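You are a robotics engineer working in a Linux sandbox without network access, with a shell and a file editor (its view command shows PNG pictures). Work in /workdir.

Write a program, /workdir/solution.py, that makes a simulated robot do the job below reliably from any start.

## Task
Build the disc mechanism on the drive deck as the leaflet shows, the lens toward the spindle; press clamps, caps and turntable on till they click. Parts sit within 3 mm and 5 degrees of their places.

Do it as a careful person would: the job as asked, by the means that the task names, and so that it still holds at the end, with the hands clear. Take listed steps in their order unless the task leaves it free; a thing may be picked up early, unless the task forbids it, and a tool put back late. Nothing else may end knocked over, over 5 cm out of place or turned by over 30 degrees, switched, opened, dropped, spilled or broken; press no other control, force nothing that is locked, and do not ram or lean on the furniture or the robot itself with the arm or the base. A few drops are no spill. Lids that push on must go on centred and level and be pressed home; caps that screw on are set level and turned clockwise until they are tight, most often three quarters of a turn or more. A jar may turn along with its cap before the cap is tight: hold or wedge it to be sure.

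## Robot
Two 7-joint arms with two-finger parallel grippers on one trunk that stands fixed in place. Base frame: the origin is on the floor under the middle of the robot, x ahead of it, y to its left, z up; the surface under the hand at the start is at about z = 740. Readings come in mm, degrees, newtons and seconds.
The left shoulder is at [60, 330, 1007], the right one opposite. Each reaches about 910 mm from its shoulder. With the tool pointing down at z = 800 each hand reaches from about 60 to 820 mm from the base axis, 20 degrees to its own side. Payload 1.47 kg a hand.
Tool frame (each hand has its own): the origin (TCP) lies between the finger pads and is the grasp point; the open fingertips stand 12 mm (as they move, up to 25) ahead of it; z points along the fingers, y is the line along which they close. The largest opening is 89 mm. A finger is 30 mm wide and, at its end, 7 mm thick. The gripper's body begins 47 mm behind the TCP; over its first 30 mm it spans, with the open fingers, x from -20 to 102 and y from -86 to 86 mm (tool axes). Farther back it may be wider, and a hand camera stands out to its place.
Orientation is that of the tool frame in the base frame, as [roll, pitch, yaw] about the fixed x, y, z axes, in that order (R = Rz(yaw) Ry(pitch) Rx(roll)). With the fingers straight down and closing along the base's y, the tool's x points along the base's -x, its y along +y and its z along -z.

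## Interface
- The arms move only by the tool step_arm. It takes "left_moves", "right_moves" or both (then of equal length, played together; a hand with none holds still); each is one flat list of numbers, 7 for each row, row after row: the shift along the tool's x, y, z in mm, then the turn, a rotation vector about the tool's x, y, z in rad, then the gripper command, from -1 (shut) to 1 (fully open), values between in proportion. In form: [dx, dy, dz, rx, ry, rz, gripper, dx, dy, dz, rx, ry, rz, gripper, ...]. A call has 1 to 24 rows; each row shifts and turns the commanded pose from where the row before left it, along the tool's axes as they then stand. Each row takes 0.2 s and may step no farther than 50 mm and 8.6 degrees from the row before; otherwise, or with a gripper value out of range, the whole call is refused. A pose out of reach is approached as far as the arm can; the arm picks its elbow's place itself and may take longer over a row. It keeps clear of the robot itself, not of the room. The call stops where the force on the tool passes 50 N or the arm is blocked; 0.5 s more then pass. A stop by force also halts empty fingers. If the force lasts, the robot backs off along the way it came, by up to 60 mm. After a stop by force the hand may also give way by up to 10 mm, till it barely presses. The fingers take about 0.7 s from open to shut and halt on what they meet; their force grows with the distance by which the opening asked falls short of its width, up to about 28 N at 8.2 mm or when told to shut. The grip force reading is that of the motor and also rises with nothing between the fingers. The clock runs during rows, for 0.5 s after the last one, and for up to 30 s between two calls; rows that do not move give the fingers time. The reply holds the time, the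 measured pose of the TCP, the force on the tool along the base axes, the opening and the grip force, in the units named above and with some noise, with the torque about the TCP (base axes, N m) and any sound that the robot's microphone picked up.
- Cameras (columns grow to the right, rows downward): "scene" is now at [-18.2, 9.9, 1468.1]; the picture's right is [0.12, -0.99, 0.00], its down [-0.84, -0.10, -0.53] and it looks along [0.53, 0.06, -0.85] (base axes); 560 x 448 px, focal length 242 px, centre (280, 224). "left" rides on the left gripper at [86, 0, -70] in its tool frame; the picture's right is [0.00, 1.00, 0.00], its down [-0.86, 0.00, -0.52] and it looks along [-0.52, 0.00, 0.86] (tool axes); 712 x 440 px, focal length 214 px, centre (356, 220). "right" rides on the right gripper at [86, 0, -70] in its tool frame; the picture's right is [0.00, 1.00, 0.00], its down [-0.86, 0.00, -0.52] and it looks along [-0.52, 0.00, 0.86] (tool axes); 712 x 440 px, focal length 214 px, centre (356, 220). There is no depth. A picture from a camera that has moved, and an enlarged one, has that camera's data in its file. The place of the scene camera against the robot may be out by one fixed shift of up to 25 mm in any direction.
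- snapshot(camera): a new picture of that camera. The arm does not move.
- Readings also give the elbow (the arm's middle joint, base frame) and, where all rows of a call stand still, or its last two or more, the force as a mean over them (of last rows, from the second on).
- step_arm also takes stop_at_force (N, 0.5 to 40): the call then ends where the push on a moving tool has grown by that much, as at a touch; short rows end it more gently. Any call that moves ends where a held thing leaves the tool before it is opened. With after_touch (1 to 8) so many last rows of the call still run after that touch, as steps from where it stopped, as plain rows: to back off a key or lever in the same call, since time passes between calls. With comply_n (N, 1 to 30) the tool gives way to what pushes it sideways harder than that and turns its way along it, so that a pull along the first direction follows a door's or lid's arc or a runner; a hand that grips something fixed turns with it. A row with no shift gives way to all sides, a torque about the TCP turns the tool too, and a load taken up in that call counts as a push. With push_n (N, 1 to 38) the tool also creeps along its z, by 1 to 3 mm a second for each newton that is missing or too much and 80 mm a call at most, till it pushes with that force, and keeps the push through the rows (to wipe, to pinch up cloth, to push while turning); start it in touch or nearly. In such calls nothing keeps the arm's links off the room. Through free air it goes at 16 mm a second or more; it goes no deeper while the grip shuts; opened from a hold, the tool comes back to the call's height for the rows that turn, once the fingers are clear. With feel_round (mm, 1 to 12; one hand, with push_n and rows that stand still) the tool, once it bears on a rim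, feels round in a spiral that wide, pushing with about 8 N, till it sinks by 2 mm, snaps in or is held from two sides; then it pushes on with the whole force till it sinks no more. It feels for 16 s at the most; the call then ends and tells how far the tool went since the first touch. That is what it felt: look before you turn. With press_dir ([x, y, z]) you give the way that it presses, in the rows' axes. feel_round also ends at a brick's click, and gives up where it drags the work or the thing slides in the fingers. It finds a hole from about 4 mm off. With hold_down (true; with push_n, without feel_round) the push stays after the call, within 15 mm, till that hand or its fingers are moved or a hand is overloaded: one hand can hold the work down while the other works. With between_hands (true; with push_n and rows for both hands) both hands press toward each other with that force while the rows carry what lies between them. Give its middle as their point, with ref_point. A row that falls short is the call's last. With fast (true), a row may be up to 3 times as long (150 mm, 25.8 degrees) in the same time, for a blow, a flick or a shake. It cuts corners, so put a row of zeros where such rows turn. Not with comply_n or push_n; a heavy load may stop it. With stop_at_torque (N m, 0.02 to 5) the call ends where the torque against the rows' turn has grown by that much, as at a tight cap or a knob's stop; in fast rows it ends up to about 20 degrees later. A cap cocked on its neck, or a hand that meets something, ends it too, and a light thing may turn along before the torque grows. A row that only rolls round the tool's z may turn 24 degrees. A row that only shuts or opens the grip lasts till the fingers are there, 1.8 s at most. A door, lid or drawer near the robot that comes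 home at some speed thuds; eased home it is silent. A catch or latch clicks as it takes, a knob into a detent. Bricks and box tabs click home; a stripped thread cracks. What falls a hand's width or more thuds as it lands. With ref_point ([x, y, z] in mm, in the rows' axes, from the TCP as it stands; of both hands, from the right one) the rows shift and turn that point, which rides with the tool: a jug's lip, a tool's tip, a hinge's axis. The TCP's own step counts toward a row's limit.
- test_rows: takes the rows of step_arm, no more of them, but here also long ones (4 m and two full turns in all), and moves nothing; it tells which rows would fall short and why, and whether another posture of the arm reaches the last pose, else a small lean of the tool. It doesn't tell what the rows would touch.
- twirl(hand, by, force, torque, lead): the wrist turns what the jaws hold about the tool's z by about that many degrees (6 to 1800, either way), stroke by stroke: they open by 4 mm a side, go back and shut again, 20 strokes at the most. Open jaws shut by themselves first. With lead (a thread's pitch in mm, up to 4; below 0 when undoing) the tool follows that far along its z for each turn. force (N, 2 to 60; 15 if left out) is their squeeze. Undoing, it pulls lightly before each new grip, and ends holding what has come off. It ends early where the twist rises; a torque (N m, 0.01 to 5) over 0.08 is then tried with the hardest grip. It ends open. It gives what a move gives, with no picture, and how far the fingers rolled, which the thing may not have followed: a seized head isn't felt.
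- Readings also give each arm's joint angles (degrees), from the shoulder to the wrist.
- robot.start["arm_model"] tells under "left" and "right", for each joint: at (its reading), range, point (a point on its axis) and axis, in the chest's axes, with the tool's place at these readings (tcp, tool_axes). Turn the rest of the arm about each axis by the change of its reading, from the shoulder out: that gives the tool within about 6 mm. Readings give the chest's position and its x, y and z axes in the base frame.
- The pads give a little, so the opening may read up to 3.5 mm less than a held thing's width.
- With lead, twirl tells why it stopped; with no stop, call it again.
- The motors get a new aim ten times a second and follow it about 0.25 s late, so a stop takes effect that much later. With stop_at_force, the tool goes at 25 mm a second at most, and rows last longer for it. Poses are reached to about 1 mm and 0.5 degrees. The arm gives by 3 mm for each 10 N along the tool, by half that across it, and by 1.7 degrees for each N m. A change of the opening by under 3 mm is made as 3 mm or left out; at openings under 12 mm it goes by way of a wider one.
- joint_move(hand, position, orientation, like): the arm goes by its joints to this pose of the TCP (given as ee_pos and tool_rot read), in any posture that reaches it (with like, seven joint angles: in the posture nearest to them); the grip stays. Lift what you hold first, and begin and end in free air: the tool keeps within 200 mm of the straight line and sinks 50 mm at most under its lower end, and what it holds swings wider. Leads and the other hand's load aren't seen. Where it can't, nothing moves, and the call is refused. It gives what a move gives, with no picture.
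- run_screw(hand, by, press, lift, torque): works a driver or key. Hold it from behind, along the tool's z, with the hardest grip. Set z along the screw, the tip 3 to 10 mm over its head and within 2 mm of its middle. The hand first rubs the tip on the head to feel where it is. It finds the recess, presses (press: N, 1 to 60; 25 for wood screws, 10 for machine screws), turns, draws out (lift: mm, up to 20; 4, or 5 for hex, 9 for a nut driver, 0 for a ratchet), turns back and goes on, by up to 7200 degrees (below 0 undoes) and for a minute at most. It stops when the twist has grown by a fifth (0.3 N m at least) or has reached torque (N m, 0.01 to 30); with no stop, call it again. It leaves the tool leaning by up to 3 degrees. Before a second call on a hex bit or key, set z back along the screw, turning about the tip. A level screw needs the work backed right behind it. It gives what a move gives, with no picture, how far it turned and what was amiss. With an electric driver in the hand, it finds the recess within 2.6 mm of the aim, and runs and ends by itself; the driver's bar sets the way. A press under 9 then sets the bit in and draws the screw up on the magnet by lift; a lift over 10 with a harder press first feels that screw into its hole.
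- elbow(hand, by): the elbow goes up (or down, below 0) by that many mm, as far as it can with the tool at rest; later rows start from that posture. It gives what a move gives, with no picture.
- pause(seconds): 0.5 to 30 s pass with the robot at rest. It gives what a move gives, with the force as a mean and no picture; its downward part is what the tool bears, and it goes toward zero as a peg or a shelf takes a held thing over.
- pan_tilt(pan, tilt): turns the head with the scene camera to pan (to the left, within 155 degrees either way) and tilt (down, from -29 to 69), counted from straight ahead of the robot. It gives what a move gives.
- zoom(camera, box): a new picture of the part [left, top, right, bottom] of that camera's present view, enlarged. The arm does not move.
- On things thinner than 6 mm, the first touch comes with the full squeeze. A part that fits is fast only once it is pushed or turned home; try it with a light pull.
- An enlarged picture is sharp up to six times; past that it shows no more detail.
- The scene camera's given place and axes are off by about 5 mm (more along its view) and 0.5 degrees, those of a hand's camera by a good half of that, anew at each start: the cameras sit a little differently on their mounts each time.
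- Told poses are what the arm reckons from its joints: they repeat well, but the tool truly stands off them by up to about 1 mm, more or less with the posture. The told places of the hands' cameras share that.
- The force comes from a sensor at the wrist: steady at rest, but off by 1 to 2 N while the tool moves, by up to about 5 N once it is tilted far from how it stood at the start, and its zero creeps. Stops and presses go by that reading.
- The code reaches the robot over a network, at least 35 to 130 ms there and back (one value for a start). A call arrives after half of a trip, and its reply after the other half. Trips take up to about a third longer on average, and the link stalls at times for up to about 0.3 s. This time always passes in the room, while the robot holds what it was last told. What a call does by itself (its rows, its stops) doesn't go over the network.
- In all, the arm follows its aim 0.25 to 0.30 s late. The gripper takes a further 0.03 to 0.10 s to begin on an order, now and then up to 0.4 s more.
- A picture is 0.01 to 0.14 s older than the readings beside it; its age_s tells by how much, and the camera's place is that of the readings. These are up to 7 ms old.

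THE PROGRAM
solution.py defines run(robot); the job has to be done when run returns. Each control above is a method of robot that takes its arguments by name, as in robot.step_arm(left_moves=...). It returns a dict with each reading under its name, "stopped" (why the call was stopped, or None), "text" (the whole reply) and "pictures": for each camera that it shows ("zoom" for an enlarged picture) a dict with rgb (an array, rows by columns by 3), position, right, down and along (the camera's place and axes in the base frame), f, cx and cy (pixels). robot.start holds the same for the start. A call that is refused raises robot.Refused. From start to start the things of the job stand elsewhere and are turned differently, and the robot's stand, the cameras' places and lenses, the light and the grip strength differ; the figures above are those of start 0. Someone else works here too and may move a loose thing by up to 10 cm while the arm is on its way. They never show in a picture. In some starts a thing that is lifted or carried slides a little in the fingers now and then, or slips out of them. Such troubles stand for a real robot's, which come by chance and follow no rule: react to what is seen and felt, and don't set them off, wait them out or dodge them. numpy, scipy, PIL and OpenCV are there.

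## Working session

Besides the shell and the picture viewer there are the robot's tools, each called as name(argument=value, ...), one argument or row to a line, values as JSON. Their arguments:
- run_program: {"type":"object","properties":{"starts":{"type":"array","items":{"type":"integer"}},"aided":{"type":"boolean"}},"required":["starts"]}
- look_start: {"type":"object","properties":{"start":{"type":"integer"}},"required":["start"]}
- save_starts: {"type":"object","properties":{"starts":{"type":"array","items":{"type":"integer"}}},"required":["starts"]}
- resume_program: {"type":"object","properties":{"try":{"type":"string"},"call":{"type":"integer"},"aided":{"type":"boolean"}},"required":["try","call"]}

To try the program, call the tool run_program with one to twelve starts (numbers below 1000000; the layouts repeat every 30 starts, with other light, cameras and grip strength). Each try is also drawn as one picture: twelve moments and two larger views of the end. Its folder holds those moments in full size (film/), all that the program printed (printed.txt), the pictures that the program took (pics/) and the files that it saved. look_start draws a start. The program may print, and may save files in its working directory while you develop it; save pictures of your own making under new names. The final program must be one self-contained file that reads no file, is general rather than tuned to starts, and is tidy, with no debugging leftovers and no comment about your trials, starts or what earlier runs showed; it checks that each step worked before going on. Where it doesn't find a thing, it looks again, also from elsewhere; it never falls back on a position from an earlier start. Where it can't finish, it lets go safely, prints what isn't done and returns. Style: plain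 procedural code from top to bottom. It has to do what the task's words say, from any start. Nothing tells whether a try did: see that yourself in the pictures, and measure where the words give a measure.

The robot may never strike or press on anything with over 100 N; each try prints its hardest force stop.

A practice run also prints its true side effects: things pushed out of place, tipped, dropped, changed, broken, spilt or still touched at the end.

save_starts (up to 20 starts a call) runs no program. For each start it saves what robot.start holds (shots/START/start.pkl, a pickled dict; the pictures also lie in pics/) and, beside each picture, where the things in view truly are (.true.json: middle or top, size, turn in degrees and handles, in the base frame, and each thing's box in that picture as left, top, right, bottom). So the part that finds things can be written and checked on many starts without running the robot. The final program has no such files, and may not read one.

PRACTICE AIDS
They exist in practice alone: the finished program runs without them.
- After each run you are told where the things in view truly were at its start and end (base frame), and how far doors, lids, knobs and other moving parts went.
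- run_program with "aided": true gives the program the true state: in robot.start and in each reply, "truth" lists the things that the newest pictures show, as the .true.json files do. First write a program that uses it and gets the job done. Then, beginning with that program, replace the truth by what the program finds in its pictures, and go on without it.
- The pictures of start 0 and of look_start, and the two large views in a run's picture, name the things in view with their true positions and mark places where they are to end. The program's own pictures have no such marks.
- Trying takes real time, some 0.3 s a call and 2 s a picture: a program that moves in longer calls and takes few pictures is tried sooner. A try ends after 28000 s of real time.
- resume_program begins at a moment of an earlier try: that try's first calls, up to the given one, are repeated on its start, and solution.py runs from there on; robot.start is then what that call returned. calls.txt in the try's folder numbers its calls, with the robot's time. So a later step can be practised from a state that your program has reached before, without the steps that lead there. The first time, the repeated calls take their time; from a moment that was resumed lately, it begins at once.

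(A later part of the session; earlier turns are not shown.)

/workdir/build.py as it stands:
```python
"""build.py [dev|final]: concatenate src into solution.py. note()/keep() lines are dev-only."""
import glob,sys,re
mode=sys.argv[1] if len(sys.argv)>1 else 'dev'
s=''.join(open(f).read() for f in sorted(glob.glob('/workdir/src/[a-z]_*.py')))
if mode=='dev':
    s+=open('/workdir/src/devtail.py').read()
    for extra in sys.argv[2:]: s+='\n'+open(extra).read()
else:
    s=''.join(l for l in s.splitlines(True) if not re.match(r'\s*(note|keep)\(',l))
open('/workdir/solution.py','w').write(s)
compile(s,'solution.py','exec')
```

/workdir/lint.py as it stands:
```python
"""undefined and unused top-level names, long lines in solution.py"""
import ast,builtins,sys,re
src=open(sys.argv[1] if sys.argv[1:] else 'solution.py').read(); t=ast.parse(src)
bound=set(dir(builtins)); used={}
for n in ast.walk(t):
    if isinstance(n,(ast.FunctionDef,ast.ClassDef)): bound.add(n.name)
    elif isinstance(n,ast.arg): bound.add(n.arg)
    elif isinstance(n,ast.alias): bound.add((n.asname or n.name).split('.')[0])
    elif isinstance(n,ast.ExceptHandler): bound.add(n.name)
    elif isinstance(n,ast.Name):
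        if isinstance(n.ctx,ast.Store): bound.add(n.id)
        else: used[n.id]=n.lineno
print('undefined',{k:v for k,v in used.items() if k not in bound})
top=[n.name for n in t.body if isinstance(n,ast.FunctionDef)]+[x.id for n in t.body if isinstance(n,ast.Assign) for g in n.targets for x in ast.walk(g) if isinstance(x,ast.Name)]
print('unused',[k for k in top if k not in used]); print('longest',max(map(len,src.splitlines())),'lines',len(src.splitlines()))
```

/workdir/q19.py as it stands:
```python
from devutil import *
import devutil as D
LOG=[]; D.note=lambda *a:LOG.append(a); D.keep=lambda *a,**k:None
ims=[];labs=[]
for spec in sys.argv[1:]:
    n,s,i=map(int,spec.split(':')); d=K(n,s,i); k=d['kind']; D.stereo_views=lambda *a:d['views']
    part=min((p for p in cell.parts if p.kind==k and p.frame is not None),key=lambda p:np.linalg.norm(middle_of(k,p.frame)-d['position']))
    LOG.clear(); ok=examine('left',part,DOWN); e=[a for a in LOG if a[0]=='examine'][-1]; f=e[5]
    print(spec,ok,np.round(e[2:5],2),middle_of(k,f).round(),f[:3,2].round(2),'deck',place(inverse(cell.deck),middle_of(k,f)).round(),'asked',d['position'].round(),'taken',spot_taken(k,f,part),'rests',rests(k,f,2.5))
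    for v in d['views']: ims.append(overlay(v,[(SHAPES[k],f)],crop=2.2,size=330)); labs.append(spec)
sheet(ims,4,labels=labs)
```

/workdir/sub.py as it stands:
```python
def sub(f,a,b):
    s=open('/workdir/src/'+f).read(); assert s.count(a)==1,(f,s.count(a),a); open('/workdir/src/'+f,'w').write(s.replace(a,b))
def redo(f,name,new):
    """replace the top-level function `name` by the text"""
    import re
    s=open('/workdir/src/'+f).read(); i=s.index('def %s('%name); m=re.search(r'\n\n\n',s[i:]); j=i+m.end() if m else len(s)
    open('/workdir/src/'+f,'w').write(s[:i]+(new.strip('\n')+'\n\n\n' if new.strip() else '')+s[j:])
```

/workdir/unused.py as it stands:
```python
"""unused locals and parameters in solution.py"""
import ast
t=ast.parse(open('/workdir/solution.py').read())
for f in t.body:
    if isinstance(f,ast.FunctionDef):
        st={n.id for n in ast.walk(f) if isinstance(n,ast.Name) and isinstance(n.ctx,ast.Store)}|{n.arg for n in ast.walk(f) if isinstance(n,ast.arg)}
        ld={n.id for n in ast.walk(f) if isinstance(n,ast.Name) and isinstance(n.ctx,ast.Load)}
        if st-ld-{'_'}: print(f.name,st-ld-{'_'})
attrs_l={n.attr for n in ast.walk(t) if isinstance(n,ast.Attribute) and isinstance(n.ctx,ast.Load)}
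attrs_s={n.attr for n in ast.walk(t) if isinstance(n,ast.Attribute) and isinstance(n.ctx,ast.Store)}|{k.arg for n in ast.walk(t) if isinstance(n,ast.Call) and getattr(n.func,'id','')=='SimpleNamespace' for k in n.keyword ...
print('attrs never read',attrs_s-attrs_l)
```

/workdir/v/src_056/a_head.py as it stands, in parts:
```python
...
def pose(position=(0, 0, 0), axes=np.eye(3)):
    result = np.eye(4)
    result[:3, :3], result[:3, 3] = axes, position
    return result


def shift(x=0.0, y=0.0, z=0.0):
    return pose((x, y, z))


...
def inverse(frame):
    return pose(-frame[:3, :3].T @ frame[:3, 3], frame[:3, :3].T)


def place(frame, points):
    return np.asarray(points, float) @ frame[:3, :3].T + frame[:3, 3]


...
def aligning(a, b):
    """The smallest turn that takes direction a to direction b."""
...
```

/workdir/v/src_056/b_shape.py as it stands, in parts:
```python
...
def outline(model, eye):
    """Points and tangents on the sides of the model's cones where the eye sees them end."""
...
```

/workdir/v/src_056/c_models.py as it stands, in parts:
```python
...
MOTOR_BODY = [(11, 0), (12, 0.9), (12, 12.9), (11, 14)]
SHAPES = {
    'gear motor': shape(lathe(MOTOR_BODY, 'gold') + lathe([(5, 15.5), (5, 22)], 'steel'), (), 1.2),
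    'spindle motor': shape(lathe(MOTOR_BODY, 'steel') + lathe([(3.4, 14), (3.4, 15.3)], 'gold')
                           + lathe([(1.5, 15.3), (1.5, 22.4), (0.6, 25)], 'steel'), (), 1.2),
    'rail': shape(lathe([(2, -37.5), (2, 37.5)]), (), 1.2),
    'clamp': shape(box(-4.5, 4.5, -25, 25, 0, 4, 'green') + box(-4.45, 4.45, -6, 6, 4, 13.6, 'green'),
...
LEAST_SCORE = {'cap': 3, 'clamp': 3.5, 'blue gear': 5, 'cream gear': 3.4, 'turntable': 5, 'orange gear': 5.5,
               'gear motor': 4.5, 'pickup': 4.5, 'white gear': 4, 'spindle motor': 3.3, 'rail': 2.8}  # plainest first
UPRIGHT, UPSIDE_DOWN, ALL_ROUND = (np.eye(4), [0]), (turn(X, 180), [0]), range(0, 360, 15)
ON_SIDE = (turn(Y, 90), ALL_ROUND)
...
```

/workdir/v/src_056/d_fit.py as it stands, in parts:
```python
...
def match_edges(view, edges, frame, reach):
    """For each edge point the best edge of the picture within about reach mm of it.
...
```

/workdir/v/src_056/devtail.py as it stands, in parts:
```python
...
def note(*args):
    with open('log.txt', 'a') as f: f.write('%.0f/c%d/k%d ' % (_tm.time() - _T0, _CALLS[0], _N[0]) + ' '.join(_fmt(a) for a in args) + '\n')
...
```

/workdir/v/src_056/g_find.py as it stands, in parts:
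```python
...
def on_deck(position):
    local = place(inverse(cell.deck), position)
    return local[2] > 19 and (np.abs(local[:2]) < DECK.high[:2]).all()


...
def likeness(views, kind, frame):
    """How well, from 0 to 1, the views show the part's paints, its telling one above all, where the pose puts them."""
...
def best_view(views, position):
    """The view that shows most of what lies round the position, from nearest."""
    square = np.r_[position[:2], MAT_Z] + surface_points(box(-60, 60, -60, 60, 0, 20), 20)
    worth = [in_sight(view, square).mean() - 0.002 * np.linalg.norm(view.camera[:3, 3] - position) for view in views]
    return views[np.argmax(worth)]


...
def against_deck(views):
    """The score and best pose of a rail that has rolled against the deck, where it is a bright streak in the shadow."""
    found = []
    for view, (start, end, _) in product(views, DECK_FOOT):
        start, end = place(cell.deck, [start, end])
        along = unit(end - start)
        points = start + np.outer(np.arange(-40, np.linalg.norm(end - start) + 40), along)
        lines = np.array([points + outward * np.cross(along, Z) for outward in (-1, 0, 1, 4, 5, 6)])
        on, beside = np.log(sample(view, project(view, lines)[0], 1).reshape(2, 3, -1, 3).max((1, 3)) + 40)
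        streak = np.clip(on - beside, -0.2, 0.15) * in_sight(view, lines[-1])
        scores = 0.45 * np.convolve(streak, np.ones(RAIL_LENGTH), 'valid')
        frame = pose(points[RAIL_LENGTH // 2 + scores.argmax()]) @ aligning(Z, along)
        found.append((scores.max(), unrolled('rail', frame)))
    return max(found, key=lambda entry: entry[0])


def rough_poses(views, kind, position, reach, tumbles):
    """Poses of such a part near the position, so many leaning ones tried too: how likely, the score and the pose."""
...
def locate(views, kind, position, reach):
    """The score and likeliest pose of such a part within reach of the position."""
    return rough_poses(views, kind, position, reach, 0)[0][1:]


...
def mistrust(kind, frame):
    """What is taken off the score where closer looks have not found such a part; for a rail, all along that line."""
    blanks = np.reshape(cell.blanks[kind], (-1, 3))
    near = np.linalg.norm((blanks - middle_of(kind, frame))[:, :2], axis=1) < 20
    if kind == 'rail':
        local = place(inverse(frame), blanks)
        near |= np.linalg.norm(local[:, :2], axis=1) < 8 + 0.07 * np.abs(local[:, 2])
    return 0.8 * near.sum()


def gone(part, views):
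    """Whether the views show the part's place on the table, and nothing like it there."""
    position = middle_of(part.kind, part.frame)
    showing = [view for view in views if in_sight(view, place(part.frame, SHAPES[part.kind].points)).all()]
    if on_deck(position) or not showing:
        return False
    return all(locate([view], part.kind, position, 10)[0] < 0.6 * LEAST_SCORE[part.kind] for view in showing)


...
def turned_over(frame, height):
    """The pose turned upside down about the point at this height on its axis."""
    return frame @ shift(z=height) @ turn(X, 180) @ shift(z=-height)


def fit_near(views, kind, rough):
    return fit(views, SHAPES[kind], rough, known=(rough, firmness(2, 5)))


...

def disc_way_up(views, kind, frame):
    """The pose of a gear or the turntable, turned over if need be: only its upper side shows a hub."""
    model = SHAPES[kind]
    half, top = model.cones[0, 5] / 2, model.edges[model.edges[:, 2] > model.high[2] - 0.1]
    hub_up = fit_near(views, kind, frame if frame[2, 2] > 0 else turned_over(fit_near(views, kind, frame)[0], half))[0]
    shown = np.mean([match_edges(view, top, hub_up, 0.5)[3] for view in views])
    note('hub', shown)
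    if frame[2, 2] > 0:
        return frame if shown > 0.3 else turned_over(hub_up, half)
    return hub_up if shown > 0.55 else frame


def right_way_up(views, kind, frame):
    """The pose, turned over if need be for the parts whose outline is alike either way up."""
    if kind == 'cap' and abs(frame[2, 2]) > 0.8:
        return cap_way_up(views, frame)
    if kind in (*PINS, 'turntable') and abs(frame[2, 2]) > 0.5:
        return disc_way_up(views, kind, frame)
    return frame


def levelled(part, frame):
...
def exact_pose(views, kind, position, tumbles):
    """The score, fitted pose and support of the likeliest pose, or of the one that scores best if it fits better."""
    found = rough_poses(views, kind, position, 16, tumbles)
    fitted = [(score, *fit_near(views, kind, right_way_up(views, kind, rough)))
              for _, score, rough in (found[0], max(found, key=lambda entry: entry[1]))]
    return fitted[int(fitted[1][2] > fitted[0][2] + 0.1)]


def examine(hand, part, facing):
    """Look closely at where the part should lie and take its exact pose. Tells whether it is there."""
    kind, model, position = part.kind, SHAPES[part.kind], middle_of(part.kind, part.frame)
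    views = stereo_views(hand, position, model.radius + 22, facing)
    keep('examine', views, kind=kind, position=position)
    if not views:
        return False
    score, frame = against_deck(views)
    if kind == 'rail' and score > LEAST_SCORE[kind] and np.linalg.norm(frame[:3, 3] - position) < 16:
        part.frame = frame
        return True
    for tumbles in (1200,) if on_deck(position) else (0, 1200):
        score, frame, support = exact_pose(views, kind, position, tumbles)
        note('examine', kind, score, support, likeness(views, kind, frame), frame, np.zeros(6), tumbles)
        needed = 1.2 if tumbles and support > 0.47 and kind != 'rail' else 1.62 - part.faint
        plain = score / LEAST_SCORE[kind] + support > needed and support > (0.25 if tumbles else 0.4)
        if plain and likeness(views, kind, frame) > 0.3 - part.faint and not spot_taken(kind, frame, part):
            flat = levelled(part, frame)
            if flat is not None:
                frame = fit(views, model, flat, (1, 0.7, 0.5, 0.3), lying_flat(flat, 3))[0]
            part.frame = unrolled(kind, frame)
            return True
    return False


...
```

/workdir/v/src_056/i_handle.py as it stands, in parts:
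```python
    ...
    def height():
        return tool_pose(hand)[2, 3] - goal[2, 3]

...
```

View /workdir/v/a.png

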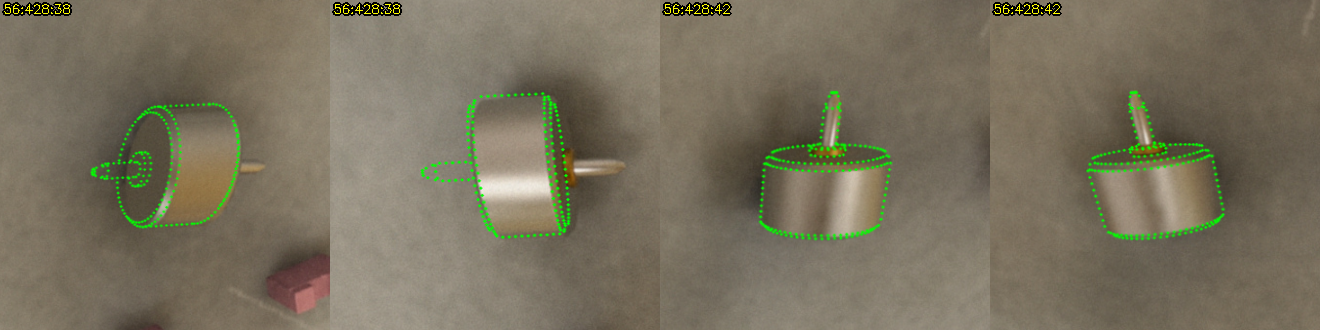

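```bash
cd /workdir && export OMP_NUM_THREADS=1 OPENBLAS_NUM_THREADS=1 && cat > /tmp/e8.py <<'EOF'
from sub import *
redo('g_find.py','disc_way_up','''def top_shown(views, kind, frame, height):
    """How well, from 0 to 1, the views bear out those of the part's edges that lie over this height."""
    edges = SHAPES[kind].edges[SHAPES[kind].edges[:, 2] > height]
    flanks = [outline(SHAPES[kind], place(inverse(frame), view.camera[:3, 3])) for view in views]
    return np.mean([match_edges(view, np.vstack([edges, flank[flank[:, 2] > height]]), frame, 0.5)[3].mean()
                    for view, flank in zip(views, flanks)])


def disc_way_up(views, kind, frame):
    """The pose of a gear or the turntable, turned over if need be: only its upper side shows a hub."""
    half = SHAPES[kind].cones[0, 5] / 2
    hub_up = fit_near(views, kind, frame if frame[2, 2] > 0 else turned_over(fit_near(views, kind, frame)[0], half))[0]
    shown = top_shown(views, kind, hub_up, SHAPES[kind].high[2] - 0.1)
    note('hub', shown)
    if frame[2, 2] > 0:
        return frame if shown > 0.3 else turned_over(hub_up, half)
    return hub_up if shown > 0.55 else frame


def motor_way_round(views, kind, frame):
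    """The pose of a motor on its side, turned end for end if need be: only one end has a shaft."""
    half = MOTOR_BODY[-1][1] / 2
    level = pose(place(frame, half * Z)) @ aligning(frame[:3, 2], frame[:3, 2] * (1 - Z)) @ pose(axes=frame[:3, :3])
    guesses = [way for lying in (frame, level @ shift(z=-half)) for way in (lying, turned_over(lying, half))]
    fitted = [fit_near(views, kind, guess) for guess in guesses]
    note('shaft', [(entry[1], top_shown(views, kind, entry[0], 2 * half + 1)) for entry in fitted])
    return max(fitted, key=lambda entry: entry[1] + top_shown(views, kind, entry[0], 2 * half + 1))[0]
''')
sub('g_find.py','''        return disc_way_up(views, kind, frame)
''','''        return disc_way_up(views, kind, frame)
    if kind.endswith('motor') and abs(frame[2, 2]) < 0.4:
        return motor_way_round(views, kind, frame)
''')
sub('g_find.py','''        needed = 1.2 if tumbles and support > 0.47 and kind != 'rail' else 1.62 - part.faint
''','''        needed = 1.15 if tumbles and support > SURE_SUPPORT.get(kind, 0.47) else 1.62 - part.faint
''')
sub('c_models.py','''UPRIGHT, UPSIDE_DOWN, ALL_ROUND =''','''SURE_SUPPORT = {'spindle motor': 0.4, 'rail': 1}  # the share of edges borne out that makes up for a low score
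UPRIGHT, UPSIDE_DOWN, ALL_ROUND =''')
sub('g_find.py','''    return all(locate([view], part.kind, position, 10)[0] < 0.6 * LEAST_SCORE[part.kind] for view in showing)
''','''    scores = (score for view in showing for _, score, _ in rough_poses([view], part.kind, position, 10, 0))
    return all(score < 0.6 * LEAST_SCORE[part.kind] for score in scores)
''')
EOF
PYTHONPATH=. python3 /tmp/e8.py
sed -i "s/    print(spec,ok/    print([np.round(a[1],2).tolist() for a in LOG if a[0]=='shaft'][-1:]); print(spec,ok/" q19.py
python3 q19.py 56:428:38 56:428:42 56:428:46 55:418:30 55:419:51 55:419:59 56:432:138 > /tmp/a.txt & python3 q19.py 56:428:59 56:428:83 56:428:127 55:418:34 55:418:92 55:418:157 56:432:125 > /tmp/b.txt; wait; cat /tmp/a.txt /tmp/b.txt | sed 's/ deck.*//'
```

```text
[[[0.27, 0.37], [0.31, 0.55], [0.28, 0.36], [0.31, 0.55]]]
56:428:38 False [2.68 0.35 0.8 ] [471. -82. 759.] [ 0.86 -0.48 -0.15]
[[[0.43, 0.68], [0.35, 0.34], [0.43, 0.68], [0.4, 0.33]]]
56:428:42 True [3.4  0.44 0.9 ] [473. -83. 760.] [ 0.89 -0.45 -0.  ]
[[[0.3, 0.62], [0.32, 0.37], [0.36, 0.63], [0.36, 0.37]]]
56:428:46 False [3.2  0.33 0.91] [472. -82. 760.] [ 0.88 -0.45 -0.15]
[[[0.57, 0.7], [0.52, 0.26], [0.58, 0.7], [0.53, 0.26]]]
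55:418:30 True [2.83 0.59 0.84] [ 490. -161.  761.] [ 0.41  0.91 -0.  ]
[[[0.59, 0.16], [0.69, 0.65], [0.59, 0.16], [0.69, 0.65]]]
55:419:51 True [3.09 0.69 0.94] [ 507. -108.  760.] [ 0.89 -0.46 -0.  ]
[[[0.49, 0.69], [0.43, 0.24], [0.49, 0.69], [0.43, 0.24]]]
55:419:59 True [3.65 0.49 0.95] [ 507. -108.  760.] [ 0.88 -0.47 -0.  ]
[[[0.71, 0.76], [0.66, 0.3], [0.71, 0.76], [0.66, 0.3]]]
56:432:138 True [3.17 0.71 0.89] [ 432. -113.  760.] [-0.28 -0.96  0.  ]
[[[0.26, 0.13], [0.31, 0.52], [0.17, 0.14], [0.17, 0.48]]]
56:428:59 False [2.93 0.34 0.95] [ 321. -113.  760.] [ 0.52 -0.82  0.23]
[[[0.2, 0.15], [0.21, 0.35], [0.13, 0.17], [0.15, 0.48]]]
56:428:83 False [2.68 0.14 0.86] [325.  -6. 759.] [ 0.12 -0.98 -0.17]
[[[0.23, 0.45], [0.2, 0.16], [0.16, 0.47], [0.14, 0.16]]]
56:428:127 False [3.03 0.23 0.85] [335.  -5. 769.] [ 0.01 -0.96  0.28]
[[[0.31, 0.1], [0.39, 0.61], [0.24, 0.1], [0.3, 0.62]]]
55:418:34 False [2.85 0.34 0.91] [ 538. -288.  760.] [-0.74 -0.62 -0.26]
[[[0.35, 0.44], [0.31, 0.09], [0.2, 0.45], [0.19, 0.1]]]
55:418:92 False [2.55 0.37 0.96] [ 595. -291.  765.] [ 0.86 -0.45  0.26]
[[[0.3, 0.12], [0.3, 0.43], [0.32, 0.12], [0.31, 0.43]]]
55:418:157 True [3.21 0.31 0.93] [ 611. -273.  762.] [ 0.89 -0.44 -0.12]
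[[[0.24, 0.16], [0.23, 0.26], [0.24, 0.16], [0.23, 0.27]]]
56:432:125 False [2.42 0.24 0.95] [ 413. -251.  764.] [-0.34 -0.94 -0.02]
```

```bash
cd /workdir && export OMP_NUM_THREADS=1 OPENBLAS_NUM_THREADS=1 && cat > /tmp/e9.py <<'EOF'
from sub import *
sub('g_find.py','''    for tumbles in (1200,) if on_deck(position) else (0, 1200):
        score, frame, support = exact_pose(views, kind, position, tumbles)
''','''    found = []
    for tumbles in (1200,) if on_deck(position) else (0, 1200):
        found.append(exact_pose(views, kind, position, tumbles))
        score, frame, support = found[0] if found[0][2] > found[-1][2] + 0.15 else found[-1]
''')
sub('c_models.py',"{'spindle motor': 0.4,","{'spindle motor': 0.42,")
sub('g_find.py','''        if kind == 'rail':
            located.append(against_deck(views))
''','''        if kind == 'rail':
            located.append(against_deck(views))
        if kind == 'spindle motor':  # its score counts its paint too little to tell it from the table's grain
            located = [(score - 1.5 * (likeness([best_view(views, frame[:3, 3])], kind, frame) < 0.15), frame)
                       for score, frame in located]
''')
EOF
PYTHONPATH=. python3 /tmp/e9.py; python3 q19.py 56:428:38 56:428:46 | sed 's/ deck.*//'; grep "candidate spindle" runs/056_start432/log.txt | sed -n '9,34p' | cut -c1-110
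```

```text
[[[0.27, 0.37], [0.31, 0.55], [0.28, 0.36], [0.31, 0.55]]]
56:428:38 True [2.28 0.6  0.81] [473. -83. 760.] [ 0.89 -0.45 -0.  ]
[[[0.3, 0.62], [0.32, 0.37], [0.36, 0.63], [0.36, 0.37]]]
56:428:46 False [3.2  0.33 0.91] [472. -82. 760.] [ 0.88 -0.45 -0.15]
1025/c334/k37 candidate spindle motor 2.10 pose([578.33 -178.03 765.77] z[-0.19 0.69 -0.69] h-75.0) False
1025/c334/k37 candidate spindle motor 1.70 pose([431.15 -112.61 748.00] z[0.00 0.00 1.00] h0.0) False
1025/c334/k37 candidate spindle motor 1.11 pose([314.38 -167.17 748.00] z[0.00 0.00 1.00] h0.0) False
1025/c334/k37 candidate spindle motor 0.80 pose([546.09 -180.16 748.00] z[0.00 0.00 1.00] h0.0) False
1127/c356/k41 candidate spindle motor 3.84 pose([447.79 -302.26 765.77] z[-0.19 0.69 -0.69] h-75.0) True
1127/c356/k41 candidate spindle motor 1.97 pose([431.34 -113.26 748.00] z[0.00 0.00 1.00] h0.0) False
1127/c356/k41 candidate spindle motor 1.22 pose([594.48 -432.56 740.00] z[0.00 0.00 1.00] h0.0) False
1127/c356/k41 candidate spindle motor 1.05 pose([588.78 -189.75 748.00] z[0.00 0.00 1.00] h0.0) False
1167/c356/k41 candidate spindle motor 2.76 pose([462.44 -313.11 765.77] z[0.72 0.00 -0.69] h180.0) True
1167/c356/k41 candidate spindle motor 2.58 pose([453.31 -249.83 765.77] z[0.36 0.62 -0.69] h-120.0) False
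1167/c356/k41 candidate spindle motor 2.45 pose([434.16 -242.00 765.77] z[0.19 0.69 -0.69] h-105.0) False
1167/c356/k41 candidate spindle motor 2.06 pose([575.14 -176.37 765.77] z[-0.19 0.69 -0.69] h-75.0) False
1167/c356/k41 candidate spindle motor 2.05 pose([430.81 -112.37 748.00] z[0.00 0.00 1.00] h0.0) False
1167/c356/k41 candidate spindle motor 1.90 pose([539.85 -195.08 765.77] z[-0.19 0.69 -0.69] h-75.0) True
1279/c380/k47 candidate spindle motor 3.11 pose([336.51 -329.77 759.98] z[-0.71 -0.71 0.00] h-135.0) True
1279/c380/k47 candidate spindle motor 2.74 pose([345.59 -338.78 759.98] z[-0.71 -0.71 0.00] h-135.0) True
1279/c380/k47 candidate spindle motor 2.05 pose([438.90 -104.28 748.00] z[0.00 0.00 1.00] h0.0) False
1279/c380/k47 candidate spindle motor 2.02 pose([340.16 -311.47 759.98] z[-0.50 -0.87 0.00] h-120.0) False
1279/c380/k47 candidate spindle motor 1.58 pose([471.14 -150.38 748.00] z[0.00 0.00 1.00] h0.0) True
1279/c380/k47 candidate spindle motor 1.36 pose([586.02 -429.81 740.00] z[0.00 0.00 1.00] h0.0) False
1346/c380/k47 candidate spindle motor 3.21 pose([335.39 -329.15 759.98] z[-0.71 -0.71 0.00] h-135.0) True
1346/c380/k47 candidate spindle motor 3.15 pose([340.40 -333.64 759.98] z[-0.71 -0.71 0.00] h-135.0) True
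1346/c380/k47 candidate spindle motor 2.79 pose([432.53 -114.08 759.98] z[0.26 0.97 0.00] h75.0) False
1346/c380/k47 candidate spindle motor 2.52 pose([577.96 -175.68 759.98] z[-0.00 -1.00 0.00] h-90.0) True
1346/c380/k47 candidate spindle motor 2.03 pose([447.17 -245.09 759.98] z[-0.26 -0.97 0.00] h-105.0) False
1346/c380/k47 candidate spindle motor 0.96 pose([341.60 -315.29 748.00] z[0.00 0.00 1.00] h0.0) False
```

```bash
cd /workdir && export OMP_NUM_THREADS=1 OPENBLAS_NUM_THREADS=1 && python3 build.py final; python3 lint.py; python3 unused.py; wc solution.py; ls src
```

```text
undefined {}
unused ['run']
longest 120 lines 2182
attrs never read {None}
  2182  13962 107744 solution.py
a_head.py
b_shape.py
c_models.py
d_fit.py
devtail.py
e_move.py
explib.py
f_look.py
g_find.py
h_plan.py
i_handle.py
z_run.py
```

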